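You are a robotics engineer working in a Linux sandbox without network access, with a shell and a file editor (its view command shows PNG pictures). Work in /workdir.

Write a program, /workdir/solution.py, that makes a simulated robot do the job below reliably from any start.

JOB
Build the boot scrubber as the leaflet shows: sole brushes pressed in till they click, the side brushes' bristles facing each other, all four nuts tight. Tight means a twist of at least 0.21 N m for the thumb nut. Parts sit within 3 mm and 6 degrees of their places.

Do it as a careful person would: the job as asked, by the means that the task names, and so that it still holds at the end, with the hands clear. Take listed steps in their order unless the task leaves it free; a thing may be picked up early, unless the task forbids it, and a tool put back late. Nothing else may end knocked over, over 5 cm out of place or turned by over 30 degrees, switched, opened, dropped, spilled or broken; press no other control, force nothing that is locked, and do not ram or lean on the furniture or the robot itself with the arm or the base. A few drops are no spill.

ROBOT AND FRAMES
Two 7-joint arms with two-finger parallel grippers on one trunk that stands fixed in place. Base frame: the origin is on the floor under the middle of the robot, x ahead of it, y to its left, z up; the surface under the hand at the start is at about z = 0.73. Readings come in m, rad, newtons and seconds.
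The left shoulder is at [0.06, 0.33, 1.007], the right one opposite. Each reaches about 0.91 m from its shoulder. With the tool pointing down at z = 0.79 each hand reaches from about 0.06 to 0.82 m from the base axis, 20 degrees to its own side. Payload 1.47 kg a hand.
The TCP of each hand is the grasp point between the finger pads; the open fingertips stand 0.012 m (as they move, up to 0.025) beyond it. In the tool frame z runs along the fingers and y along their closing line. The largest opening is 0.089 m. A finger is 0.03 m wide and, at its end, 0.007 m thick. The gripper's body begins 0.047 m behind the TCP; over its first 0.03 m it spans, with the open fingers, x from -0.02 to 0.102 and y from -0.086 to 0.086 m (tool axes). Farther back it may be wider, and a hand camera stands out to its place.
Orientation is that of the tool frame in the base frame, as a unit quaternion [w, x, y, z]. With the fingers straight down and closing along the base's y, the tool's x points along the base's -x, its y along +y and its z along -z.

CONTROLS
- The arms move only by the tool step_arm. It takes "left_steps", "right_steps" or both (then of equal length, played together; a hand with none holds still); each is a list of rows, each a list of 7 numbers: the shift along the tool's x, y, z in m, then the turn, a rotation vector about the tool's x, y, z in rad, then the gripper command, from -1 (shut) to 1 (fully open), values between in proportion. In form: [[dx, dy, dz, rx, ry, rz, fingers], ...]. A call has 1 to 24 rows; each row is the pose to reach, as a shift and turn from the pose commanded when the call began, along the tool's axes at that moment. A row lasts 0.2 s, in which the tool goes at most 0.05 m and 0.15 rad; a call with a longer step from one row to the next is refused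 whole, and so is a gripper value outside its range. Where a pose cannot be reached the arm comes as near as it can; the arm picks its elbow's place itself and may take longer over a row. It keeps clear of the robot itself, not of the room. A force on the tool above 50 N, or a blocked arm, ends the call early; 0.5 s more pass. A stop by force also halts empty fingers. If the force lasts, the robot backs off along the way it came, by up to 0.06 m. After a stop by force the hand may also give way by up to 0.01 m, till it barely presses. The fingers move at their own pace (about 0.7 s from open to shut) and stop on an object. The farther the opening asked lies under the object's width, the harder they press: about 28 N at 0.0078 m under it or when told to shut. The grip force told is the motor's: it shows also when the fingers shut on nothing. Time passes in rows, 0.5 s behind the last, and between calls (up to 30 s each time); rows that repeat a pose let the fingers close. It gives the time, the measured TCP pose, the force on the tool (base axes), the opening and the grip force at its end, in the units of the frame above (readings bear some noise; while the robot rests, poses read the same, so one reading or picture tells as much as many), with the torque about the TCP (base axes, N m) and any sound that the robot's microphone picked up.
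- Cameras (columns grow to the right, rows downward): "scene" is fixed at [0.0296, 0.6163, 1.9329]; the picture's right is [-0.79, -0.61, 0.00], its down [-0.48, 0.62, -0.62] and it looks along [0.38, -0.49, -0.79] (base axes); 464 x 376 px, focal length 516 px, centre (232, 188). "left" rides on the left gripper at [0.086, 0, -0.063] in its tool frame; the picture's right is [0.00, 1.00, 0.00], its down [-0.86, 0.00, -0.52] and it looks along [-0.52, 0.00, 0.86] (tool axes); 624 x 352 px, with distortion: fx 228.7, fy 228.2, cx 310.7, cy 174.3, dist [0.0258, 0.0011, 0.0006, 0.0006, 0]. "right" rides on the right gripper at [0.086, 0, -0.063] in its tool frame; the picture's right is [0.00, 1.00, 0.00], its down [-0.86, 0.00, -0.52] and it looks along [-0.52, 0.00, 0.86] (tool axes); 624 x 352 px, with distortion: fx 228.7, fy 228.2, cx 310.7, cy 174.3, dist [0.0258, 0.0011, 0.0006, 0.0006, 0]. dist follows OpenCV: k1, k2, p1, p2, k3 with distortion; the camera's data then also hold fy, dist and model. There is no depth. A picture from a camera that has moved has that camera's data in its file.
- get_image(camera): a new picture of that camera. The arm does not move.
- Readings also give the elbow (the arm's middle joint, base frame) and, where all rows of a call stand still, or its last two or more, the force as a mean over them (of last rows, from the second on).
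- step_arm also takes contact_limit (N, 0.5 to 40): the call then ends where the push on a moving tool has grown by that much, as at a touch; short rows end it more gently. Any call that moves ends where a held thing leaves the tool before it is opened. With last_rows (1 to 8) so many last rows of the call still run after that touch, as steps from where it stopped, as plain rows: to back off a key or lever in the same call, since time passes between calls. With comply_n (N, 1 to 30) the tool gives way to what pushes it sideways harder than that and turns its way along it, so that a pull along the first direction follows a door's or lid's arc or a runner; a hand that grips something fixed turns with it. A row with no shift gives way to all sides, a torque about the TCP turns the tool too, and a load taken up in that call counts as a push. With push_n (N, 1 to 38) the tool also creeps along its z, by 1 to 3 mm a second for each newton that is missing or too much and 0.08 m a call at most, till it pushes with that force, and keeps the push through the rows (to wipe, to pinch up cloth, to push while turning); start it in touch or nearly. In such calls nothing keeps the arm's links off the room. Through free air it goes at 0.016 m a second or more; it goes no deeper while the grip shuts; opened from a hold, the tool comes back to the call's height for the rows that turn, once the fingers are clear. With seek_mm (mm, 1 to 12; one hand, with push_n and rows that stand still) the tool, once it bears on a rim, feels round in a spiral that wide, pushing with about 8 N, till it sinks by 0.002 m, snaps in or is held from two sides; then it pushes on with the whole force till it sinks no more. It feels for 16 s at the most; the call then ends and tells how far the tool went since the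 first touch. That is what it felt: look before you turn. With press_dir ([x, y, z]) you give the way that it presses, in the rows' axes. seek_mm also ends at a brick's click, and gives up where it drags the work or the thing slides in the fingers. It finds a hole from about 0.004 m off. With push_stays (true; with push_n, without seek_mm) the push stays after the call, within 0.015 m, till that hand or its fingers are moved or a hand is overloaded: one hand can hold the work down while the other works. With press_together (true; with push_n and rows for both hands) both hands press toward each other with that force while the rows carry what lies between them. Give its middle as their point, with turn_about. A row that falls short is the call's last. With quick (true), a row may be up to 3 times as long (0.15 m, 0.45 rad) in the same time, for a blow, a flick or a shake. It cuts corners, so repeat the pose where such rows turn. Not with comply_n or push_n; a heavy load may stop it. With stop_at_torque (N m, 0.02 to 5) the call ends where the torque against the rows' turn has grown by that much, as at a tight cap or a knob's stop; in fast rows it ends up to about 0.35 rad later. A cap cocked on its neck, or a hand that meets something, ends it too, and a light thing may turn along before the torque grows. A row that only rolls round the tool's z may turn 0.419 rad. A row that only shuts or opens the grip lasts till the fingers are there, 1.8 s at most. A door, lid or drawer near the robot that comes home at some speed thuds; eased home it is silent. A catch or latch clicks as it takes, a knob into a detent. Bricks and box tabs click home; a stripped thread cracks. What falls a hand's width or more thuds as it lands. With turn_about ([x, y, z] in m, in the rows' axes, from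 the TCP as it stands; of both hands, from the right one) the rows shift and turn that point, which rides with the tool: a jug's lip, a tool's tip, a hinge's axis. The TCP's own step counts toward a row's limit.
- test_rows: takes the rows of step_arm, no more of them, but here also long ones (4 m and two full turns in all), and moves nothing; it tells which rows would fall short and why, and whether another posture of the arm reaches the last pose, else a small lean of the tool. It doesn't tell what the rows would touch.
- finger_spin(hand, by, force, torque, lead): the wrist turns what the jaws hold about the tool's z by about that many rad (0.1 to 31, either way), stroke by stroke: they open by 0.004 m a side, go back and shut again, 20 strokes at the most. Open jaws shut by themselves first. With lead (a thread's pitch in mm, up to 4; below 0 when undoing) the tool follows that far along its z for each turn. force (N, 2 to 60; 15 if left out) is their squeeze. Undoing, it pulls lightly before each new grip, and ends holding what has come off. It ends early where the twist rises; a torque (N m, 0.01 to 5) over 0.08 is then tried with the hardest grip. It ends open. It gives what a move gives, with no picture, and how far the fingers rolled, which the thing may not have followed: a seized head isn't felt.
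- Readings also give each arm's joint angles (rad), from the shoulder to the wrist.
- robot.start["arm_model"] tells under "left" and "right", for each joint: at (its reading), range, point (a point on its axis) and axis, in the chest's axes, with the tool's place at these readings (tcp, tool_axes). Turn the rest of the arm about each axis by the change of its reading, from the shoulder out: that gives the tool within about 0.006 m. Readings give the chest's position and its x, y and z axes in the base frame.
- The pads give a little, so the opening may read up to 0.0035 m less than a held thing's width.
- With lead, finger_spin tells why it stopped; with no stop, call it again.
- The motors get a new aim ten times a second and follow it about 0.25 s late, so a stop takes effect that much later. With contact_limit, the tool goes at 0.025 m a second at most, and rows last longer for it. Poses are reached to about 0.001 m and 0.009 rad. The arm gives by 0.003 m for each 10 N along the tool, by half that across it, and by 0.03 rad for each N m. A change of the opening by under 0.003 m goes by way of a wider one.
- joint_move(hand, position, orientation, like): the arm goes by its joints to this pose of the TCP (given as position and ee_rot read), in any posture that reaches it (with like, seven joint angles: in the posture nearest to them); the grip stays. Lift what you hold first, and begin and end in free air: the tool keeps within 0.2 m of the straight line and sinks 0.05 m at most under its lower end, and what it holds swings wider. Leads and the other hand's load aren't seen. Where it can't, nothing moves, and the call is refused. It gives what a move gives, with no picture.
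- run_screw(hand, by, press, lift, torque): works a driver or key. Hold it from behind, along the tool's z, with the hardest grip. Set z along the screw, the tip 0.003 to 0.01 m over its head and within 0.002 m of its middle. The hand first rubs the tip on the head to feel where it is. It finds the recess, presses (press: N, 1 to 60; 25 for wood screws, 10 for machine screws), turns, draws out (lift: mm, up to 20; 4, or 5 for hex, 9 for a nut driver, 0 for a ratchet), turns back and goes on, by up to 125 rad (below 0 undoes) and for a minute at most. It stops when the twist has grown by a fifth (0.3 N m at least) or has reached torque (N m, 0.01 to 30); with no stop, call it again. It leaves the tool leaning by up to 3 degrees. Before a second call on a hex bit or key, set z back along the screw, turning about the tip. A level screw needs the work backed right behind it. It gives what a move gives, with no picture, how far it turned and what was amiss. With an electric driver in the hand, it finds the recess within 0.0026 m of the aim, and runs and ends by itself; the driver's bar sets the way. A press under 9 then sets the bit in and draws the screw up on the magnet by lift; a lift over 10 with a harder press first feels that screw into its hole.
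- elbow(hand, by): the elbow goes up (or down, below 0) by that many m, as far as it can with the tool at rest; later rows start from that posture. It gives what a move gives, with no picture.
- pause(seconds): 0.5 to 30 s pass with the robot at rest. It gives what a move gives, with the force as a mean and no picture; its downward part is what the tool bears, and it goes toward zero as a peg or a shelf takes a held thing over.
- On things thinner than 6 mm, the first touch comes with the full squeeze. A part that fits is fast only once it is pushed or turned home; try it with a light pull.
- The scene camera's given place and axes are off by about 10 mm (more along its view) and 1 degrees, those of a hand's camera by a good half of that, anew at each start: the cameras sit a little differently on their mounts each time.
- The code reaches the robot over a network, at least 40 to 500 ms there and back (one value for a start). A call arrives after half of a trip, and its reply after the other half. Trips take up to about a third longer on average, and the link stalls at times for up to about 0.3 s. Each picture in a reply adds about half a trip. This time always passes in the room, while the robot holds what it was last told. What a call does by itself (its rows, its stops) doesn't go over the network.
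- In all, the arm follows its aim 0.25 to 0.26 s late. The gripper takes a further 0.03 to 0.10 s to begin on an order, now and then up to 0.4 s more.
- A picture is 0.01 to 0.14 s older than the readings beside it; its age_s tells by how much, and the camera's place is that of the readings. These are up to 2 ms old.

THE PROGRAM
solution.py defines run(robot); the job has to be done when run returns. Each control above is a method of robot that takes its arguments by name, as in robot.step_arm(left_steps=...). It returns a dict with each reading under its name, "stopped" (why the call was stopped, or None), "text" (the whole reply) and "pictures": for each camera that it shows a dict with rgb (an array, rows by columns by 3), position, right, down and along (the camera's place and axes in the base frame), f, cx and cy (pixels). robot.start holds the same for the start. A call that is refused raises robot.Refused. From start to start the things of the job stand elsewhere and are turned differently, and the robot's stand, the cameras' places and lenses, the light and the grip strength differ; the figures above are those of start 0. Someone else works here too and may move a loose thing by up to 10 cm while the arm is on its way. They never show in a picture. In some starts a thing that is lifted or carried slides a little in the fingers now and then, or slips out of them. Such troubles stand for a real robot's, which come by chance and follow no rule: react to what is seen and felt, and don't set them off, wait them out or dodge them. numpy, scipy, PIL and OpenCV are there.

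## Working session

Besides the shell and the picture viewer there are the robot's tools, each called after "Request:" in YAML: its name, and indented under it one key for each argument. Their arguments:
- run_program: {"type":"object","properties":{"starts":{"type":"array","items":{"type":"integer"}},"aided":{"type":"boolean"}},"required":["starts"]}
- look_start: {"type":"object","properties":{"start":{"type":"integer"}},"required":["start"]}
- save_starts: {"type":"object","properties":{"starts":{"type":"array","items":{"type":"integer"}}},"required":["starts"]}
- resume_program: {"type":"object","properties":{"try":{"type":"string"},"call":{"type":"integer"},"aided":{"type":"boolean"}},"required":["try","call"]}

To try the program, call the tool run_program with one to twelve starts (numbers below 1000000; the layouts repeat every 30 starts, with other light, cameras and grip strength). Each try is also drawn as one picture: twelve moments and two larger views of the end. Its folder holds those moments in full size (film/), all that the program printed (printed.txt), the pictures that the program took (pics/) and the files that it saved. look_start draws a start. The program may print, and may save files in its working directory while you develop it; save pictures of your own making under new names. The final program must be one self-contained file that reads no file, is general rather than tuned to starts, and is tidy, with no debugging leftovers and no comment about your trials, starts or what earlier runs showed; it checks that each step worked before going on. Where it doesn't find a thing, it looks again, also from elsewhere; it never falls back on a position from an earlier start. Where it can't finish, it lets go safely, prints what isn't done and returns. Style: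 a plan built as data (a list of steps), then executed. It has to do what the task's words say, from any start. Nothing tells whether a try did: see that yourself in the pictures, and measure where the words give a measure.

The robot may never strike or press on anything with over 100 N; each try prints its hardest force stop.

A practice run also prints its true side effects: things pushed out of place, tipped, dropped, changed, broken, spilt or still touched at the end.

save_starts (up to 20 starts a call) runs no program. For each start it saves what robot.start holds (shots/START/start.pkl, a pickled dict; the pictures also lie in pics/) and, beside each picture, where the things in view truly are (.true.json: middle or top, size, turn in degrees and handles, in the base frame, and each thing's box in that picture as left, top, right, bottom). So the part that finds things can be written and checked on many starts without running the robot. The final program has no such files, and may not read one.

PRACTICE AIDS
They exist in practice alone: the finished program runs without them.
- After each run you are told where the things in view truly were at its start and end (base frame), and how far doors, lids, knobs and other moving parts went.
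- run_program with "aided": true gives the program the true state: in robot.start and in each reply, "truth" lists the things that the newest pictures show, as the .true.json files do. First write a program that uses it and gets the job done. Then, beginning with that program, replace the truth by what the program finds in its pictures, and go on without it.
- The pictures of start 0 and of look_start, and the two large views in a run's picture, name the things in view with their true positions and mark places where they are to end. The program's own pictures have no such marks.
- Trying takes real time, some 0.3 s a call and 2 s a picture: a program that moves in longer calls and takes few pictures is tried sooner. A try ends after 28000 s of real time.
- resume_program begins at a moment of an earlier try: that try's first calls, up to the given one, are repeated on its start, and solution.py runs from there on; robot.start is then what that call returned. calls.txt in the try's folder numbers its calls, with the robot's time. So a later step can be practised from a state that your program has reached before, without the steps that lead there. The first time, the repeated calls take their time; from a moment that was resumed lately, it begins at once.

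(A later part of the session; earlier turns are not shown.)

```bash
cd /workdir && head -c 29000 src/s6_work.py
```

```text
# -------------------------------------------------------------------- moving and looking round

HOVER = STUD_TOP + 0.03
HEADROOM = 0.012
SLIDE = 0.015  # how far a part may slide down in the fingers at a time
TOUR = [(0.03, 0.10, -1), (-0.08, 0.38, -1), (0.08, 0.31, 1), (-0.2, 0.08, 1), (-0.2, 0.33, 1)]
DETOURS = [(0, 0, 0), (0.07, 0.06, 0.7), (-0.03, -0.06, -0.7)]


def bend(start, goal, via, swivel, timing, count):
    """Poses along two straight legs; the tool turns during the share `timing` of the way."""
    corners = np.array([start[:2, 3], via, goal[:2, 3]])
    knots = np.cumsum(np.r_[0, length(np.diff(corners, axis=0)) + 0.001])
    shares = np.linspace(0, 1, count)
    turns, rest = ramp(shares, *timing)[:, None], turn_of(inverse(start) @ spin(-swivel * Z) @ goal)
    frames = np.tile(np.eye(4), (count, 1, 1))
    frames[:, :2, 3] = np.transpose([np.interp(shares * knots[-1], knots, corner) for corner in corners.T])
    frames[:, :3, :3] = (Rotation.from_rotvec(turns * swivel * Z).as_matrix() @ start[:3, :3]
                         @ Rotation.from_rotvec(turns * rest).as_matrix())
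    return frames


class Terrain:
    """A height map of the table, on which everything stands a little wider than it is."""

    PITCH = 0.003

    def __init__(self, station, solids):
        self.station, self.grid = station, level_grid(np.eye(4), (0, 1.2), span(0.9), 0, self.PITCH)
        self.floor, points = floor_height(station, self.grid), solids.skin(self.PITCH)
        heights = self.floor.copy()
        np.maximum.at(heights, self.cells(points), points[:, 2])
        self.heights = ndimage.maximum_filter(heights, 5)

    def cells(self, points):
        index = np.rint((points[..., :2] - self.grid[0, 0, :2]) / self.PITCH).astype(int)
        return tuple(np.moveaxis(np.clip(index, 0, np.array(self.floor.shape) - 1), -1, 0))

    def skim(self, frames, outline):
        """The poses at the heights at which an outline just clears everything."""
        points = outline @ frames[:, :3, :3].swapaxes(1, 2) + frames[:, None, :3, 3]
        frames[:, 2, 3] += SLIDE + 0.002 + (self.heights[self.cells(points)] - points[..., 2]).max(1)
        return frames

    def hazard(self, track):
        """How badly a part would fare if it fell on this track: from a height, near the edge, onto others."""
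        cells = self.cells(track)
        near_edge = ramp(carry(inverse(self.station), track)[:, 0], -0.02, -0.22)
        on_others = self.heights[cells] > self.floor[cells] + 0.012
        harm = (track[:, 2] - self.floor[cells]) * (1 + 3 * near_edge + 2 * on_others)
        return length(np.diff(track, axis=0)) @ (harm[1:] + harm[:-1])


class Bench:
    """What is known of the table, and how the arms move over it and look at it."""

    def __init__(self, robot):
        self.robot, self.arms = robot, [Arm(robot, 'left'), Arm(robot, 'right')]
        self.station, self.leaflet, self.done, self.loose = None, Solids(), [], []
        self.astray = []  # parts where they left the fingers, till they are seen again
        self.parked, self.tours, self.shunned = set(), 0, []

    def built(self, steps=None):
        return (STUD_SOLIDS + bundle(step.kind.solids.at(step.seat) for step in steps or self.done)).at(self.station)

    def clutter(self, without=None):
        return self.built() + bundle(part.solids for part in self.loose if part is not without)

    def planner(self):
        fixed = (FITTINGS + WALLS).at(self.station) + self.leaflet + self.built()
        return Planner(self.arms, self.station, fixed, self.loose, self.shunned)

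    def view(self, arm, reply):
        return View(arm, reply['pictures'][arm.name], bundle(each.solids() for each in self.arms))

    def look(self, arm):
        return self.view(arm, self.robot.get_image(camera=arm.name))

    def has_room(self, arm, frame, room):
        """Whether the arm reaches a pose with that much room between its hand and the walls."""
        walls = Solids() if self.station is None else WALLS.at(self.station) + self.leaflet
        return clearance(walls, carry(frame, arm.outline())) > room and arm.chain.solve(frame) is not None

    def raised(self, arm, frame, level):
        """A pose within reach over the given one, in which the hand and its load are above a level."""
        frame = shifted(frame, max(0, level - carry(frame, arm.outline())[:, 2].min()) * Z)
        inward = unit((arm.chain.shoulder - frame[:3, 3]) * [1, 1, 0])
        for pull, way, roll in itertools.product((0, 0.01, 0.02, 0.04, 0.07, 0.1, 0.15),
                                                 (inward, Y, -inward, unit(inward + Y)), (0, 0.3, -0.3)):
            target = shifted(frame, pull * way) @ spin(roll * Z)
            if self.has_room(arm, target, 0.025):
                return target
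        raise Setback(f'the {arm.name} hand cannot get up from there')

    def rise(self, arm):
        """Goes straight up as far as there is room, and on to the height for travelling."""
        top, lifted = self.raised(arm, arm.aim, HOVER), arm.aim
        for height in np.arange(top[2, 3] - arm.aim[2, 3], 0.001, -0.01)[::-1]:
            if self.has_room(arm, shifted(arm.aim, height * Z), 0.025):
                lifted = shifted(arm.aim, height * Z)
            elif lifted is not arm.aim:
                break
        for target in (lifted, top):
            if not np.allclose(target, arm.aim, atol=0.002):
                arm.line(target, step=0.02, settle=1)

    def is_free(self, arm, postures):
        """Whether the hand and its load keep clear of everything as the joints pass through postures."""
        obstacles = TRUNK + bundle(other.solids() + other.load() for other in self.arms if other is not arm)
        if self.station is not None:
            obstacles = obstacles + FLOORS.at(self.station) + self.planner().obstacles()
        outline, rooms = arm.outline(), []
        for first, second in itertools.pairwise(postures):
            for angles in np.linspace(first, second, 2 + int(np.abs(second - first).max() / 0.12)):
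                frame = arm.chain.forward(angles)[0]
                rooms.append(clearance(obstacles.near(carry(frame, -0.1 * Z), 0.26), carry(frame, outline)))
        return min(rooms) > min(0.022, rooms[0] - 0.004, rooms[-1] - 0.004)

    def routes(self, arm, target):
        """Lists of poses that end at the target, the more direct ones first."""
        hub = np.array([0.42, arm.side * 0.15, 0])
        yield [target]
        for level, inset in ((HOVER + 0.06, 0), (HOVER + 0.03, 0.1), (HOVER + 0.16, 0), (HOVER + 0.12, 0.16)):
            first, last = (self.raised(arm, shifted(frame, inset * unit((hub - frame[:3, 3]) * [1, 1, 0])), level)
                           for frame in (arm.aim, target))
            yield from ([first, target], [last, target], [first, last, target])
        for yaw in (0, 1.5, -1.5, 2.5):
            yield [first, pose(hub + 1.12 * Z, downward(np.pi + yaw)), last, target]

    def swing(self, arm, target):
        arm.raise_elbow()
        refusals = 0
        for route in self.routes(arm, target):
            postures = [arm.chain.solve(frame) for frame in route]
            if all(angles is not None for angles in postures) and self.is_free(arm, [arm.angles] + postures):
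                self.parked.discard(arm)
                if all(arm.swing(frame, angles) for frame, angles in zip(route, postures)):
                    return
                refusals += 1
                if refusals > 5:
                    break
        raise Setback(f'the {arm.name} arm has no free way')

    def park(self, arm):
        if arm not in self.parked:
            self.swing(arm, arm.rest)
            self.parked.add(arm)

    def travel(self, arm, target):
        for other in self.arms:
            if other is not arm:
                self.park(other)
        self.swing(arm, target)

    def low_ways(self, arm, goal):
        """Lists of poses that skim over the table to above a goal, the least hazardous first."""
        start, outline = arm.aim, arm.outline()
        postures = [arm.chain.solve(frame) for frame in (start, goal)]
        if any(angles is None for angles in postures):
            return
        rough = (postures[1] - postures[0])[[0, 6]] @ np.sign(arm.chain.forward(postures[0])[2][[0, 6], 2])
        swivel = rough + np.angle(complex(*goal[:2, 1]) / complex(*start[:2, 1]) * np.exp(-1j * rough))
        unknown = bundle(box(span(0.12, x), span(0.12, y), span(0.001, z + 0.02))
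                         for x, y, z in (part.middle for part in self.astray))
        terrain = Terrain(self.station, FITTINGS.at(self.station) + self.leaflet + self.clutter() + unknown)
        vias = level_grid(self.station, (-0.2, 0.15), span(0.42), 0, 0.04)[..., :2].reshape(-1, 2)
        legs = length(vias - start[:2, 3]) + length(vias - goal[:2, 3])

        def hazard(way):
            frames = terrain.skim(bend(start, goal, way[0], swivel, way[2], 32), outline[::2])
            return terrain.hazard(np.r_[[start], frames, [goal]][:, :3] @ np.r_[arm.held.middle, 1])

        ways = [(via, leg, timing) for via, leg in zip(vias, legs) if leg < legs.min() + 0.3
                for timing in ((0, 0.5), (0.1, 0.9), (0.5, 1))]
        for via, leg, timing in sorted(ways, key=hazard)[:120]:
            count = 4 + int(max(leg / 0.008, (abs(swivel) + angle(start[:3, 2], goal[:3, 2])) / np.ptp(timing) / 0.07))
            frames = terrain.skim(bend(start, goal, via, swivel, timing, count), outline)
            frames[:, 2, 3] = ndimage.minimum_filter1d(ndimage.maximum_filter1d(frames[:, 2, 3], 7), 5)
            frames[-1, 2, 3] = max(frames[-1, 2, 3], goal[2, 3])
            yield frames

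    def can_follow(self, arm, frames):
        """Whether the arm gets through a list of poses, while its elbow drifts aside as it will."""
        chain, angles = arm.chain, arm.angles
        obstacles = WALLS.at(self.station) + bundle(other.solids() for other in self.arms if other is not arm)
        for frame in frames:
            angles = chain.approach(angles, frame, may_swivel=True)
            if (angles is None or chain.room(angles) < 0.1 or abs(angles[Chain.SWIVEL]) > 1.3
                    or not 0.13 < chain.stretch(frame) < 0.642 or clearance(obstacles, chain.forearm(angles)) < 0.08
                    or clearance(obstacles + TRUNK, carry(frame, HAND_SKIN)) < 0.004):
                return False
        return True

    def ferry(self, arm, goal):
        """Carries a part to above a goal, low over the table so that it cannot fall far."""
        self.account(self.done)
        for way in self.low_ways(arm, goal):
            frames = [between(first, second, share) for first, second in itertools.pairwise(way)
                      for count in [1 + int(length(second[:3, 3] - first[:3, 3]) / 0.04)]
                      for share in np.arange(1, count + 1) / count]
            if self.can_follow(arm, [way[0]] + frames):
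                if arm.line(way[0], step=0.008, touch=15) and arm.follow(frames, touch=8):
                    return arm.raise_elbow()
                arm.held = Part(arm.held.kind, shifted(arm.held.pose, -SLIDE * arm.pose[2, :3]))
                raise Setback(f'the {arm.held.kind.name} has slid, or met something on its way')
        self.rise(arm)
        self.travel(arm, self.raised(arm, goal, HOVER))

    def looks(self, arm, stops):
        """Pictures from poses given as x, y, z, yaw and pitch, each drawn in to where the arm reaches."""
        views, shoulder = [], arm.chain.shoulder[:2]
        if arm.opening < OPEN:
            arm.grip(OPEN)
        for x, y, z, yaw, pitch in stops:
            outward = [x, y] - shoulder
            place = shoulder + unit(outward) * np.clip(length(outward), 0.27, 0.62 if pitch else 0.66)
            with contextlib.suppress(Setback):
                self.travel(arm, self.raised(arm, pose([*place, z], downward(yaw, pitch)), HOVER))
                views.append(self.look(arm))
        return views

    def circle(self, arm, point):
        """Close pictures of a point from all round."""
        x, y, _ = point
        bearing = heading(point - arm.chain.shoulder)
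        return self.looks(arm, [(x, y, 0.93, bearing + arm.side * (0.6 + 1.7 * k), 0) for k in range(4)])

    def tour(self, arm):
        """Pictures of the arm's half of the table, from other places on each round."""
        ahead, aside, swivel = DETOURS[self.tours % len(DETOURS)]
        return self.looks(arm, [(*carry(self.station, [x + ahead, arm.side * (y + aside), 1.0]),
                                 arm.side * (facing * np.pi / 2 + swivel), 0.3) for x, y, facing in TOUR])

    def find_station(self, views):
        """Finds the base, calibrates both cameras on it and finds all the parts."""
        for arm in self.arms:
            arm.gain = white_balance([view for view in views if view.arm is arm])
        self.station = find_plate(views)
        if self.station is None:
            raise Setback("the scrubber's base is not in sight")
        self.leaflet = LEAFLET.grown(0.04).at(self.station @ leaflet_frame(0.205, 0, 0))
        stations, survey = [], []
        for arm in self.arms:
            close, wide = self.circle(arm, self.station[:3, 3]), self.tour(arm)
            if min(len(close), len(wide)) < 3:
                raise Setback(f'the {arm.name} camera could not be brought over the base')
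            stations.append(calibrate(arm, close, wide + [view for view in views if view.arm is arm], self.station))
            survey += close + wide
        if length(stations[0][:3, 3] - stations[1][:3, 3]) > 0.002:
            raise Setback('the two cameras disagree about the base')
        self.station = between(*stations, 0.5)
        self.leaflet = find_leaflet(survey, self.station)
        self.find_loose(survey, [])

    def follow_station(self, views):
        """Moves the station's frame where the pictures show that the base has been pushed."""
        others = self.clutter() + bundle(arm.load() for arm in self.arms)
        stays, moved = (fit(views, BASE_EDGES, self.station, PLATE * Z, ON_FLOOR, reaches, others=others)
                        for reaches in ((), (0.005, 0.003, 0.002, 0.001)))
        if moved[1] > max(0.45, stays[1] + 0.1) and moved[2] > 30:
            self.station = moved[0]

    def account(self, fitted):
        """Forgets where parts left the fingers, unless one of their kind is still missing."""
        parts = fitted + [part for part in self.loose if part.score > 0.55] + [arm.held for arm in self.arms if arm.held]
        self.astray = [part for part in self.astray if sum(other.kind is part.kind for other in parts) < part.kind.count]

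    def find_loose(self, views, fitted):
        """Brings the list of loose parts up to date, given the steps whose parts are fitted."""
        built = self.built(fitted) + self.leaflet + WALLS.at(self.station)
        for kind in KINDS:
            count = kind.count - sum(step.kind is kind for step in fitted)
            known = [confirmed(part, views, self.station, built) for part in self.loose if part.kind is kind]
            if sum(part.score > 0.55 for part in known) != count:
                known = find_parts(kind, count, views, self.station, built, self.loose + self.astray)
            self.loose = [part for part in self.loose if part.kind is not kind] + known
        self.account(fitted)

    def survey(self):
        """Pictures of the whole table, and close ones of the place where a part was last let go."""
        self.tours += 1
        views = []
        for arm in self.arms:
            views += self.tour(arm)
            for part in self.astray[-1:]:
                if (part.middle[1] > 0) == (arm.side > 0):
                    views += self.circle(arm, part.middle)
        self.follow_station(views)
        return views


# ---------------------------------------------------------------------------------- the work

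NEARLY_THERE = stiffness_of([0.004, 0.004, 0.0005, 0.01, 0.01, 0.03])
LYING_THERE = stiffness_of([0.004, 0.004, 0.0005, 0.05, 0.05, 0.03])
ON_SEAT = stiffness_of([0.0008, 0.0008, 0.003, 0.02, 0.02, 0.02])
IN_HAND = [0.003, 0.0004, 0.004, 0.003, 0.02, 0.004]
TWIST, THREAD_PITCH = 0.3, 1.25
ROUNDS = 16


class Job(Bench):
    """Carries out the steps of the plan."""

    def begin(self):
        views = [self.view(arm, self.robot.start) for arm in self.arms]
        for attempt in range(4):
            try:
                return self.find_station(views)
            except Setback as setback:
                print(f'Looking again: {setback}.')
                self.tours += 1
                views = [view for arm in self.arms for view in self.looks(
                    arm, [(0.5, arm.side * y, 1.12, 0.3 * attempt - arm.side * np.pi / 2, 0) for y in (0.0, 0.2)])]
        raise Setback("the scrubber's base was not found")

    def grab(self, move, tool):
        """Goes along the fingers to a pose and shuts them on the part; else it draws back."""
        arm, name, outlook = move.arm, move.part.kind.name, move.arm.aim
        arm.move = move
        if not (arm.line(tool @ pose(-0.035 * Z), step=0.005, touch=6) and arm.line(arm.exact(tool), step=0.004, touch=6)):
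            arm.line(outlook, step=0.01)
            raise Setback(f'the fingers met something on their way to the {name}')
        arm.grip(0)
        if not arm.holds_squarely():
            arm.grip(move.opening)
            arm.line(outlook, step=0.01)
            raise Setback(f'the fingers did not close on the {name}')
        lag = (inverse(arm.pose) @ tool)[:3, 3] * [1, 0, 1]
        arm.held = Part(move.part.kind, pose(lag) @ inverse(move.grasp.tool))

    def take(self, move):
        """Looks closely at a part and grips it. Tells whether it did, or else the move must be chosen anew."""
        arm, kind = move.arm, move.part.kind
        outlook = move.hold @ move.grasp.tool @ pose(-LOOK_BACK * Z)
        self.travel(arm, self.raised(arm, outlook, HOVER))
        arm.opening = move.opening
        arm.line(outlook, settle=3)
        views, others = [self.look(arm)], self.clutter(without=move.part)
        seen = Part(kind, move.hold).sought(views, NEARLY_THERE, others)
        if seen.score < 0.35 or (move.is_final and seen.lacks_ends(views, others)):
            raise Setback(f'the {kind.name} is not where it was seen')
        if kind is BAR and seen.is_toppled:
            arm.line(seen.pose @ move.grasp.tool @ pose(-0.035 * Z), step=0.005, settle=2, touch=6)
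            views.append(self.look(arm))
            seen = seen.sought(views, LYING_THERE, others)
            if is_reversed(seen, views):
                move.part.pose = seen.pose @ pose(2 * BAR.middle, turn(np.pi * Y))
                return False
        self.grab(move, seen.pose @ move.grasp.tool)
        self.loose.remove(move.part)
        return True

    def hand_over(self, giver, move):
        """Passes the part to the other arm, whose move this is."""
        self.bring(giver, move.hold, 0.0)
        tool, taker = giver.pose @ giver.held.pose @ move.grasp.tool, move.arm
        taker.grip(move.opening)
        self.swing(taker, tool @ pose(-LOOK_BACK * Z))
        self.grab(move, tool)
        self.let_go(giver)
        giver.line(giver.aim @ pose(-LOOK_BACK * Z), step=0.01)
        self.park(giver)

    def regard(self, arm):
        """Takes a picture to see whether the part has slid in the fingers, and returns it."""
        view, kind = self.look(arm), arm.held.kind
        stiffness = stiffness_of(IN_HAND, view.tool[:3, :3])
        frame, score, evidence = max(
            (fit([view], kind.close_edges, shifted(view.tool @ arm.held.pose, -slide * Z), kind.middle, stiffness,
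                 (0.003, 0.002, 0.0015, 0.001), kind.solids) for slide in np.arange(-0.005, SLIDE + 0.001, 0.005)),
            key=lambda result: result[1])
        if not arm.holds_squarely() or (score < 0.25 and evidence > 10):
            raise Setback(f'the {kind.name} sits askew in the fingers')
        shift = carry(inverse(view.tool) @ frame, kind.middle) - arm.held.middle
        if abs(shift[2]) > 0.0035 and score > 0.4 and kind not in (SOLE, BAR):  # those show their depth too poorly
            arm.held = Part(kind, shifted(arm.held.pose, shift * [1, 0, 1]), score)
        return view

    def bring(self, arm, goal, height):
        """Carries the held part to some height over a goal."""
        self.ferry(arm, arm.tool_for(goal, height))
        arm.line(arm.tool_for(goal, height), step=0.004, settle=1, touch=3)
        if arm.is_empty():
            raise Setback(f'the {arm.held.kind.name} is no longer in the fingers')

    def part_with(self, arm):
        self.astray.append(Part(arm.held.kind, arm.pose @ arm.held.pose))
        arm.held = None

    def let_go(self, arm):
        arm.grip(max(arm.move.grasp.width, arm.gap) + 0.0065)
        arm.aim = arm.pose.copy()
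        self.part_with(arm)

    def set_aside(self, arm, place, goal):
        self.bring(arm, goal, HEADROOM)
        arm.sink(HEADROOM + 3 * SLIDE)
        self.let_go(arm)
        self.loose.append(Part(place.kind, place.pose, 1.0))
        self.rise(arm)

    def click_in(self, arm, step, goal):
        """Lowers a sole brush and presses it into its pocket. Tells whether it clicked."""
        for reach in (3, 3, 5):
            arm.sink(arm.height_over(goal) + 0.008)
            if not arm.has_clicked():
                arm.press(20, seek=reach)
            if not arm.has_clicked() and arm.height_over(goal) < step.past:
                arm.press(28)
            if arm.has_clicked():
                return True
            arm.line(shifted(arm.aim, 0.003 * Z), step=0.003)
        return False

    def slide_in(self, arm, step, goal):
        """Lowers a part, the robot feeling round for the way wherever it catches. Tells whether it went in."""
        for reach in (3, 3, 3, 5):
            arm.sink(arm.height_over(goal) + 0.008)
            if step.kind is NUT or arm.height_over(goal) > step.past:
                arm.press(5 if step.kind.is_round else 3, seek=reach)
            if arm.height_over(goal) + step.proud < step.past:
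                if arm.height_over(goal) > 0.001 and step.kind is not NUT:
                    arm.press(8)
                return True
            arm.line(shifted(arm.aim, 0.002 * Z), step=0.003)
        return False

    def insert(self, arm, step, goal):
        goal, above = inverse(self.station) @ goal, step.rise - step.proud + HEADROOM
        self.bring(arm, self.station @ goal, above)
        arm.sounds -= CLICKS
        for _ in range(2):
            self.follow_station([self.regard(arm)])
            arm.line(arm.tool_for(self.station @ goal, above), step=0.002, touch=3)
            arm.line(arm.exact(arm.tool_for(self.station @ goal, above - 0.005)), step=0.0015, touch=3)
            if (self.click_in if step.kind is SOLE else self.slide_in)(arm, step, self.station @ goal):
                return self.let_go(arm)
            arm.line(shifted(arm.aim, (above - arm.height_over(self.station @ goal)) * Z), step=0.004, settle=1)
        raise Setback(f'the {step.kind.name} does not go in')

    def on_seat(self, step, views):
        """How far above its seat the pictures show the step's part, or None if it is not there."""
        kind, seat = step.kind, self.station @ step.seat
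        if not views:
            return None
        frame, score, _ = max(
            (fit(views, np.array(BAR_TOP) if kind is BAR else kind.edges, shifted(seat, height * Z), kind.middle,
                 ON_SEAT, (0.003, 0.002, 0.0015), kind.solids, self.clutter())
             for height in np.arange(0, 1.6 * step.proud + 0.001, 0.004)), key=lambda result: result[1])
        x, y, height = carry(frame, kind.middle) - carry(seat, kind.middle)
        is_there = np.hypot(x, y) < 0.003 and angle(frame[:3, 2], Z) < 0.1 and -0.004 < height < 0.0025 + 1.6 * step.proud
        return height if is_there and score > {BAR: 0.65, NUT: 0.28}.get(kind, 0.42) else None

    def check(self, step, arm):
        """Looks at a fitted part; at a bar from all round, since edge on it hides whether one end is up."""
        self.rise(arm)
        views = self.circle(arm, carry(self.station, step.seat[:3, 3] / 2)) if step.kind is BAR else [self.look(arm)]
        if self.on_seat(step, views) is None:
            raise Setback(f'the {step.kind.name} is not seen in its place')

    def tighten(self, step, arm=None):
        """Runs a nut down its stud and tightens it, starting from any arm unless one is there."""
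        seat, grasp = self.station @ step.seat, GRASPS[NUT][0]
        if arm is None:
            arm, frame = self.planner().handiest(Part(NUT, seat), grasp)
            self.travel(arm, shifted(frame @ grasp.tool, LOOK_BACK * Z))
            arm.grip(grasp.width + 0.016)
        is_tight = False
        for _ in range(8):
            height = self.on_seat(step, [self.look(arm)])
            if height is None:
                raise Setback('the thumb nut is not on its stud')
            if is_tight and height < 0.0015:
                return self.rise(arm)
            facing = downward(heading(-arm.pose[:, 0]))
            arm.opening = grasp.width + 0.012
            arm.line(arm.exact(pose(carry(seat, grasp.tool[:3, 3] + max(height, 0) * Z), facing)), step=0.004, settle=1)
            is_tight = 'twist' in arm.call('finger_spin', hand=arm.name, by=16, torque=TWIST, lead=THREAD_PITCH)
            arm.aim, arm.opening = arm.pose.copy(), arm.gap
        raise Setback('the thumb nut does not run down')

    @contextlib.contextmanager
    def trying(self, tool, arm):
        """Remembers a pose of the tool at which something went wrong, so that the next try differs."""
        self.shunned.append((arm, tool))
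        yield
        self.shunned.pop()

    def fetch(self, step):
        """Chooses a move toward a step and takes its part."""
        for _ in range(3):
            self.free_hands()
            move = self.planner().choose(step)
            with self.trying(move.hold @ move.grasp.tool, move.arm):
                if self.take(move):
                    return move
        raise Setback(f'it is not clear which way round the {step.kind.name} lies')

    def advance(self, step):
        """Makes the next move toward a step. Tells whether that completes it."""
        move = self.fetch(step)
        if move.onward:
            self.hand_over(move.arm, move.onward)
            move = move.onward
        with self.trying(move.goal @ move.grasp.tool, move.arm):
            if not move.is_final:
                self.set_aside(move.arm, move.place, move.goal)
                return False
            self.insert(move.arm, step, move.goal)
        (self.tighten if step.kind is NUT else self.check)(step, move.arm)
        return True

    def free_hands(self):
        """Brings both hands up, after setting aside what they still hold."""
        for arm in self.arms:
            if arm.held and arm.is_empty():
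                self.part_with(arm)
            if not arm.held:
                self.rise(arm)
        for arm in self.arms:
            if arm.held:
                self.park(next(other for other in self.arms if other is not arm))
                self.set_aside(arm, *self.planner().shelter(arm))

    def take_stock(self, step):
        """Looks everything over. Tells whether the step is complete after all."""
        self.free_hands()
        for _ in range(2):
            views = self.survey()
            is_there = self.on_seat(step, best_views(views, carry(self.station, step.seat[:3, 3]), 4)) is not None
            self.find_loose(views, self.done + [step] * is_there)
            if all(part.kind is not step.kind for part in self.astray):
                break
        if is_there and step.kind is NUT:
            self.tighten(step)
        return is_there

    def press_home(self, step):
        """Presses on a sole brush in its pocket with shut fingers."""
        arm, frame = self.planner().handiest(Part(SOLE, self.station @ step.seat), PRESS)
        self.travel(arm, self.raised(arm, frame @ PRESS.tool, HOVER))
        arm.grip(0)
        arm.line(frame @ PRESS.tool, step=0.005, touch=6)
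        arm.sink(0.012)
        arm.press(25)
        self.rise(arm)

    def secure_soles(self, step):
        """Presses the sole brushes again if one did not click, or if a catch was heard to let go."""
        if any('pop' in arm.sounds for arm in self.arms) or (
                step.kind is SOLE and not any(arm.has_clicked() for arm in self.arms)):
            for fitted in self.done + [step]:
                if fitted.kind is SOLE:
                    self.press_home(fitted)
        for arm in self.arms:
            arm.sounds.clear()

    def carry_out(self, step):
        is_known = True
        for _ in range(ROUNDS):
            try:
                if (self.advance if 
```

```bash
cd /workdir && tail -c +29001 src/s6_work.py
```

```text
is_known else self.take_stock)(step):
                    self.secure_soles(step)
                    self.done.append(step)
                    return self.account(self.done)
                is_known = not is_known
            except Setback as setback:
                print(f'Setback with the {step.text}: {setback}.')
                is_known = False
        raise Setback(f'the {step.text} failed again and again')

    def leave(self):
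        """Takes both hands out of the way, after putting down what they hold."""
        for _ in range(3):
            with contextlib.suppress(Setback):
                self.free_hands()
        for arm in self.arms:
            with contextlib.suppress(Setback):
                if arm.held:
                    arm.sink(arm.pose[2, 3] - TABLE)
                    self.let_go(arm)
                    self.rise(arm)
                self.park(arm)


def run(robot):
    job = Job(robot)
    try:
        job.begin()
        for step in PLAN:
            job.carry_out(step)
    except Setback as setback:
        print(f'Stopped: {setback}.')
    job.leave()
    missing = [step.text for step in PLAN if step not in job.done]
    print('Not done: ' + '; '.join(missing) + '.' if missing else 'The boot scrubber is built.')
```

```bash
cd /workdir && cat src/s1_geometry.py
```

```text
"""Builds the boot scrubber in the order of its leaflet.

Both hand cameras are first calibrated on the scrubber's base. The loose parts are then found by
their colours and fitted with edge models. PLAN lists the fifteen fittings; for each one a part,
an arm and a grasp are chosen, and every step is checked by sight or by feel before the next.
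"""
import contextlib
import functools
import itertools
from dataclasses import dataclass

import cv2
import numpy as np
from scipy import ndimage
from scipy.spatial.transform import Rotation


class Setback(Exception):
    """Something did not go as planned; the table is looked over again and the step retried."""


class Refusal(Setback):
    """The robot refused a call, and nothing has moved."""


# ------------------------------------------------------------------------------------ poses

X, Y, Z = np.eye(3)


def turn(vector):
    return cv2.Rodrigues(np.asarray(vector, float))[0]


def turn_of(matrix):
    return Rotation.from_matrix(matrix[:3, :3]).as_rotvec()


def pose(position=(0, 0, 0), rotation=np.eye(3)):
    frame = np.eye(4)
    frame[:3, :3], frame[:3, 3] = rotation, position
    return frame


def spin(vector):
    return pose(rotation=turn(vector))


def inverse(frame):
    return pose(-frame[:3, :3].T @ frame[:3, 3], frame[:3, :3].T)


def carry(frame, points):
    return np.asarray(points) @ frame[:3, :3].T + frame[:3, 3]


def shifted(frame, shift):
    return pose(shift) @ frame


def twisted(frame, twist, centre):
    """The frame turned about a point by twist[3:] and shifted by twist[:3]."""
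    return pose(centre + twist[:3]) @ spin(twist[3:]) @ pose(-centre) @ frame


def between(first, second, share):
    step = inverse(first) @ second
    return first @ pose(share * step[:3, 3], turn(share * turn_of(step)))


def downward(yaw, pitch=0.0):
    """Tool orientation with the fingers down; a positive pitch lifts the camera."""
    return turn(yaw * Z) @ turn(pitch * Y) @ np.diag([-1.0, 1.0, -1.0])


def heading(direction):
    return np.arctan2(direction[1], direction[0])


def length(vectors):
    return np.linalg.norm(vectors, axis=-1)


def unit(vectors):
    return vectors / np.maximum(length(vectors), 1e-12)[..., None]


def angle(first, second):
    return float(np.arccos(np.clip(first @ second, -1, 1)))


def ramp(values, low, high):
    return np.clip((values - low) / (high - low), 0, 1)


# ----------------------------------------------------------------------------------- solids

class Solids:
    """A bundle of boxes and cylinders, for clearances and for lines of sight."""

    def __init__(self, frames=(), halves=(), rounds=()):
        self.frames = np.reshape(frames, (-1, 4, 4))
        self.halves = np.reshape(halves, (-1, 3))
        self.rounds = np.array(rounds, bool)

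    def __add__(self, other):
        return Solids(np.r_[self.frames, other.frames], np.r_[self.halves, other.halves],
                      np.r_[self.rounds, other.rounds])

    def at(self, frame):
        return Solids(frame @ self.frames, self.halves, self.rounds)

    def grown(self, margin):
        return Solids(self.frames, self.halves + margin, self.rounds)

    def _local(self, points):
        return (points[None] - self.frames[:, None, :3, 3]) @ self.frames[:, :3, :3]

    def _distances(self, points):
        local = self._local(points)
        over = np.abs(local) - self.halves[:, None]
        radial = np.hypot(local[self.rounds, :, 0], local[self.rounds, :, 1])
        over[self.rounds, :, 0] = radial - self.halves[self.rounds, :1]
        over[self.rounds, :, 1] = -1
        return length(np.maximum(over, 0)) + np.minimum(over.max(2), 0)

    def near(self, point, radius):
        keep = self._distances(np.array([point]))[:, 0] < radius
        return Solids(self.frames[keep], self.halves[keep], self.rounds[keep])

    def distance(self, points):
        """Signed distance of each point from the nearest solid."""
        return self._distances(points).min(0, initial=1.0)

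    def hide(self, eye, points):
        """Which points cannot be seen from the eye."""
        origin = self._local(eye[None])
        ray = self._local(points) - origin + 1e-12
        first, second = (self.halves[:, None] - origin) / ray, (-self.halves[:, None] - origin) / ray
        enter, leave = np.minimum(first, second).max(2), np.maximum(first, second).min(2)
        origin, ray = origin[self.rounds, :, :2], ray[self.rounds, :, :2]
        nearest = np.clip(-(origin * ray).sum(2) / (ray * ray).sum(2), enter[self.rounds], leave[self.rounds])
        hit = (enter < leave) & (enter > 0) & (enter < 1)
        hit[self.rounds] &= length(origin + np.minimum(nearest, 1)[..., None] * ray) < self.halves[self.rounds, :1]
        return hit.any(0)

    def skin(self, spacing):
        """Points that cover the surfaces."""
        clouds = []
        for frame, half, is_round in zip(self.frames, self.halves, self.rounds):
            axes = [np.linspace(-1, 1, 1 + int(np.ceil(2 * h / spacing))) for h in half]
            cloud = np.stack(np.meshgrid(*axes), -1).reshape(-1, 3)
            cloud = cloud[np.abs(cloud).max(1) == 1]
            if is_round:
                cloud[:, :2] = unit(cloud[:, :2]) * np.abs(cloud[:, :2]).max(1)[:, None]
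            clouds.append(carry(frame, cloud * half))
        return np.concatenate(clouds)


def box(xs, ys, zs):
    spans = np.array([xs, ys, zs], float)
    return Solids(pose(spans.mean(1)), np.ptp(spans, axis=1) / 2, [False])


def cylinder(radius, zs, x=0.0, y=0.0):
    return Solids(pose([x, y, np.mean(zs)]), [radius, radius, np.ptp(zs) / 2], [True])


def beam(first, second, across, width, thickness):
    """A box from one point to another, `width` wide in the direction `across`."""
    first, second = np.array(first, float), np.array(second, float)
    along = unit(second - first)
    across = unit(across - along * (across @ along))
    frame = pose((first + second) / 2, np.c_[across, np.cross(along, across), along])
    return Solids(frame, [width / 2, thickness / 2, length(second - first) / 2], [False])


def bundle(solids):
    return sum(solids, Solids())


def clearance(solids, points):
    return solids.distance(points).min()


def span(half, middle=0.0):
    return middle - half, middle + half


def either_way(*values):
    return [0.0] + [sign * value for value in values for sign in (1, -1)]


# ------------------------------------------------------------------------------ edge models

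# Weights of red, green and blue whose sum is higher inside an outline than outside it;
# a 1 at the end asks for the hue alone, whatever the shade. ANY takes every change of colour.
ANY = (0, 0, 0, 0)
BRIGHT, DARK, GREEN = (0.5, 0, 0.5, 0), (-0.3, -0.4, -0.3, 0), (0, 1, -1, 0)
WOOD, WOOD_HUE = (1, 0, -1, 0), (1, 0, -1, 1)
RED, RED_HUE, BRASS_HUE = (1, 0, 0, 0), (1, -1, 0, 1), (-1, 1, 0, 1)


def rectangle(xs, ys):
    (left, right), (low, high) = sorted(xs), sorted(ys)
    return np.array([[left, low], [right, low], [right, high], [left, high]])


def circle(radius, x=0.0, y=0.0):
    sides = 24 if radius > 0.006 else 16
    angles = np.arange(sides) * 2 * np.pi / sides
    return np.c_[np.cos(angles), np.sin(angles)] * radius / np.cos(np.pi / sides) + [x, y]


def edge(first, second, out, faces, colour, weight, crease=False):
    """Rows of: point, tangent, outward direction, both face normals, colour, weight, crease."""
    count = max(1, round(length(second - first) / 0.004))
    rest = np.r_[unit(second - first), unit(out), faces[0], faces[1], colour, weight, crease]
    return [np.r_[first + (second - first) * (k + 0.5) / count, rest] for k in range(count)]


def sides_of(corners, z):
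    corners = np.c_[corners, np.full(len(corners), z)]
    return [(a, b, np.cross(unit(b - a), Z)) for a, b in zip(corners, np.roll(corners, -1, 0))]


def face(corners, z, facing, colour, weight=1.0):
    """The outline of a flat patch that faces up (1) or down (-1)."""
    return [row for a, b, out in sides_of(corners, z)
            for row in edge(a, b, out, (facing * Z, 0 * Z), colour, weight)]


def prism(corners, zs, colour, weight=1.0, crease=False, ends=True):
    """A prism's edges, which count on its silhouette, or as creases between a lit and a shaded face.

    Without `ends` the silhouette is that of its sides alone.
    """
    sides, rise, rows = sides_of(corners, zs[0]), (zs[1] - zs[0]) * Z, []
    for (a, b, out), (_, _, beyond) in zip(sides, sides[1:] + sides[:1]):
        rows += edge(a, b, ends * out - Z, (out, ends * -Z), colour, weight, crease)
        rows += edge(a + rise, b + rise, ends * out + Z, (out, ends * Z), colour, weight, crease)
        rows += edge(b, b + rise, out + beyond, (out, beyond), colour, weight, crease)
    return rows


def turned(rows, frame):
    rows = np.array(rows)
    vectors = rows[:, 3:15].reshape(-1, 4, 3) @ frame[:3, :3].T
    return list(np.c_[carry(frame, rows[:, :3]), vectors.reshape(-1, 12), rows[:, 15:]])


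# ------------------------------------------------------------------------------ the gripper

OPEN = 0.0889
CAMERA_TILT = np.arcsin(0.5175)
CAMERA = pose([0.086, 0, -0.0632], turn(-CAMERA_TILT * Y) @ turn(np.pi / 2 * Z))
HAND = bundle([
    box(span(0.028), span(0.053), (-0.078, -0.047)), box(span(0.037), span(0.054), (-0.16, -0.078)),
    box((-0.058, -0.03), span(0.015), (-0.125, -0.077)), cylinder(0.05, (-0.29, -0.16)),
    beam([0.083, 0, -0.069], [0.101, 0, -0.094], Y, 0.03, 0.026),
    beam([0.09, 0, -0.089], [0.037, 0, -0.121], Y, 0.016, 0.012)])
HAND_SKIN = HAND.skin(0.014)


def fingertip(gap):
    """How far the fingertips stand beyond the TCP; they swing on a link."""
    return np.sqrt(0.055 ** 2 - (gap / 2 - 0.0081) ** 2) - 0.030


def fingers(gap):
    half, tip = gap / 2, fingertip(gap)
    knee = [0, np.interp(half, [0, 0.018, 0.0445], [0.047, 0.063, 0.080]),
            np.interp(half, [0, 0.018, 0.0445], [-0.041, -0.048, -0.060])]
    finger = bundle([
        box(span(0.016), (half, half + 0.007), (tip - 0.009, tip)),
        box(span(0.016), (half, half + 0.0135), (tip - 0.042, tip - 0.008)),
        beam([0, half + 0.008, tip - 0.042], [0, 0.02 + 0.35 * (half - 0.008), -0.05], X, 0.028, 0.013),
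        beam([0, half + 0.009, tip - 0.048], knee, X, 0.014, 0.014),
        beam(knee, [0, 0.05, -0.085], X, 0.014, 0.016)])
    return finger + finger.at(spin(np.pi * Z))


@functools.cache
def finger_skin_of(millimetres):
    return fingers(millimetres / 1000).skin(0.0065)


def finger_skin(gap):
    return finger_skin_of(round(1000 * gap))


# ------------------------------------------------------------------------------ the station
# Its frame lies on the floor under the middle of the scrubber's base.

TABLE = 0.730
BOARD = TABLE + 0.012
PLATE = BOARD + 0.010
STUD_TOP = PLATE + 0.099
BOARD_SPAN = (-0.215, 0.145), span(0.44)
PLATE_SPAN = span(0.135), span(0.12)
POCKETS = (-0.062, 0.0, 0.062)
SLOTS = (-0.12, 0.12)
STUDS = [(x, y) for y in (0.092, -0.092) for x in (0.065, -0.065)]


def bracket(x, y, inner, wall, reach):
    """The three walls of a U that opens toward the middle of the base."""
    end, outer = y + np.sign(y) * wall, inner + wall
    return [((x - outer, x + outer), (y, end))] + [
        ((x + side * inner, x + side * outer), (y - np.sign(y) * reach, y)) for side in (-1, 1)]


POCKET_WALLS = [w for x in POCKETS for y in span(0.0605) for w in bracket(x, y, 0.0185, 0.003, 0.030)]
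SLOT_WALLS = [w for x in SLOTS for y in span(0.0705) for w in bracket(x, y, 0.0035, 0.004, 0.020)]
POCKET_TOP, SLOT_TOP = PLATE + 0.0075, PLATE + 0.0195
BASE_EDGES = np.array(
    [row for w in POCKET_WALLS for row in face(rectangle(*w), POCKET_TOP, 1, BRIGHT)]
    + [row for w in SLOT_WALLS for row in face(rectangle(*w), SLOT_TOP, 1, BRIGHT)]
    + prism(rectangle(*PLATE_SPAN), (BOARD, PLATE), GREEN, 0.3))
STUD_SOLIDS = bundle(cylinder(0.004, (PLATE, STUD_TOP), x, y) for x, y in STUDS)
FLOORS = bundle([box((-0.25, 0.6), (-0.62, 0.8), (TABLE - 0.04, TABLE)),
                 box(*BOARD_SPAN, (TABLE, BOARD)), box(*PLATE_SPAN, (BOARD, PLATE))])
FITTINGS = bundle(
    [box(*w, (PLATE, POCKET_TOP)) for w in POCKET_WALLS] + [box(*w, (PLATE, SLOT_TOP)) for w in SLOT_WALLS]
    + [box(BOARD_SPAN[0], span(0.006, y), (BOARD, BOARD + 0.014)) for y in span(0.434)]
    + [box(span(0.011, x), span(0.017, y), (BOARD, BOARD + 0.014))
       for x in (-0.105, -0.035) for y in span(0.062, -0.30)]
    + [cylinder(0.004, (BOARD, BOARD + 0.014), -0.17, y) for y in (0.205, 0.265, 0.325, 0.385)])
WALLS = bundle([box((-0.8, 0.8), (-0.9, -0.605), (TABLE, 1.8)), box(span(0.35), (-0.62, -0.55), (0.995, 1.065)),
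                box((0.56, 0.8), span(0.9), (TABLE, 1.8))])
LEAFLET_WIDTH, LEAFLET_LEAN = 0.424, 0.48
LEAFLET = box((-0.008, 0.16), span(LEAFLET_WIDTH / 2 + 0.008), (0, 0.31))
TRUNK = bundle([box((-0.2, 0.16), span(0.45), (0.6, 0.75))]
               + [cylinder(0.115, (0.75, 1.08), 0.06, y) for y in span(0.33)])


# -------------------------------------------------------------------------------- the parts
# A part's frame lies in the middle of its underside, x along it and z up, as it is fitted.

@dataclass(eq=False)
class Kind:
    name: str
    count: int
    solids: Solids
    edges: list
    middle: tuple
    is_round: bool = False
    close_edges: list = None  # for the close view of the part between the fingers
    lying_edges: list = None  # for the part on its side, where other faces catch the light

    def __post_init__(self):
        self.close_edges, self.lying_edges = (np.array(own or self.edges) for own in (self.close_edges, self.lying_edges))
        self.edges, self.middle = np.array(self.edges), np.array(self.middle)
        self.skin = self.solids.skin(0.006)


def both_ends(corners, height, colour, weight=1.0):
    return face(corners, height, 1, colour, weight) + face(corners, 0, -1, colour, weight)


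SOLE_BLOCK = box(span(0.06), span(0.018), (0, 0.018))
SOLE = Kind('sole brush', 3, SOLE_BLOCK + box(span(0.057), span(0.016), (0.018, 0.04)),
            prism(rectangle(span(0.06), span(0.018)), (0.0024, 0.0185), WOOD_HUE)
            + prism(rectangle(span(0.0604), span(0.0185)), (0.0024, 0.0185), WOOD, 0.5, crease=True)
            + prism(rectangle(span(0.0555), span(0.0137)), (0.018, 0.038), DARK, 0.2),
            (0, 0, 0.02), close_edges=prism(rectangle(span(0.06), span(0.018)), (0.0004, 0.0176), WOOD_HUE),
            lying_edges=prism(rectangle(span(0.0597), span(0.0176)), (0.0004, 0.0178), RED)
            + prism(rectangle(span(0.06), span(0.018)), (0, 0.018), RED, 0.5, crease=True)
            + prism(rectangle(span(0.0555), span(0.0137)), (0.018, 0.038), WOOD_HUE, 0.2))
# A bar's ends count three times, since they tell it from other bright lines and grey strips.
BAR_OUTLINE = [row for row in prism(rectangle(span(0.07), span(0.0027)), (0.0003, 0.0472), ANY)
               for _ in range(1 if row[3] else 3)]
BAR_TOP = face(rectangle(span(0.0697), span(0.0023)), 0.047, 1, BRIGHT)
BAR = Kind('mud bar', 2, box(span(0.07), span(0.003), (0, 0.048)), BAR_TOP + BAR_OUTLINE, (0, 0, 0.024),
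           close_edges=face(rectangle(span(0.07), span(0.003)), 0.046, 1, BRIGHT), lying_edges=BAR_OUTLINE)
SLEEVE = Kind('sleeve', 4, cylinder(0.01, (0, 0.045)),
              both_ends(circle(0.0098), 0.045, BRIGHT) + both_ends(circle(0.0041), 0.045, DARK),
              (0, 0, 0.0225), True, lying_edges=prism(circle(0.0093), (0.0003, 0.0447), BRIGHT, ends=False))
SIDE_BLOCK = box(span(0.095), span(0.013), (0, 0.04))
SIDE = Kind('side brush', 2, SIDE_BLOCK + box(span(0.086), (0.013, 0.038), (0.003, 0.037)),
            prism(rectangle(span(0.095), span(0.0132)), (0.0007, 0.04), WOOD)
            + prism(rectangle(span(0.0952), span(0.0134)), (0, 0.04), WOOD, 0.5, crease=True)
            + [row for x in span(0.065) for row in both_ends(circle(0.0045, x), 0.04, DARK, 2)]
            + prism(rectangle(span(0.087), (0.013, 0.038)), (0.005, 0.035), DARK, 0.2),
            (0, 0.0125, 0.02))
NUT = Kind('thumb nut', 4, cylinder(0.0075, (0, 0.005)) + cylinder(0.015, (0.005, 0.016)),
           prism(circle(0.0146), (0.0062, 0.0148), RED_HUE)
           + prism(circle(0.0146), (0.0062, 0.0148), RED, 0.5, crease=True)
           + face(circle(0.0071), 0.016, 1, BRASS_HUE) + both_ends(circle(0.0038), 0.016, DARK)
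           + prism(circle(0.0075), (0, 0.005), BRASS_HUE, 0.5),
           (0, 0, 0.008), True)
KINDS = (SOLE, BAR, SLEEVE, SIDE, NUT)
```

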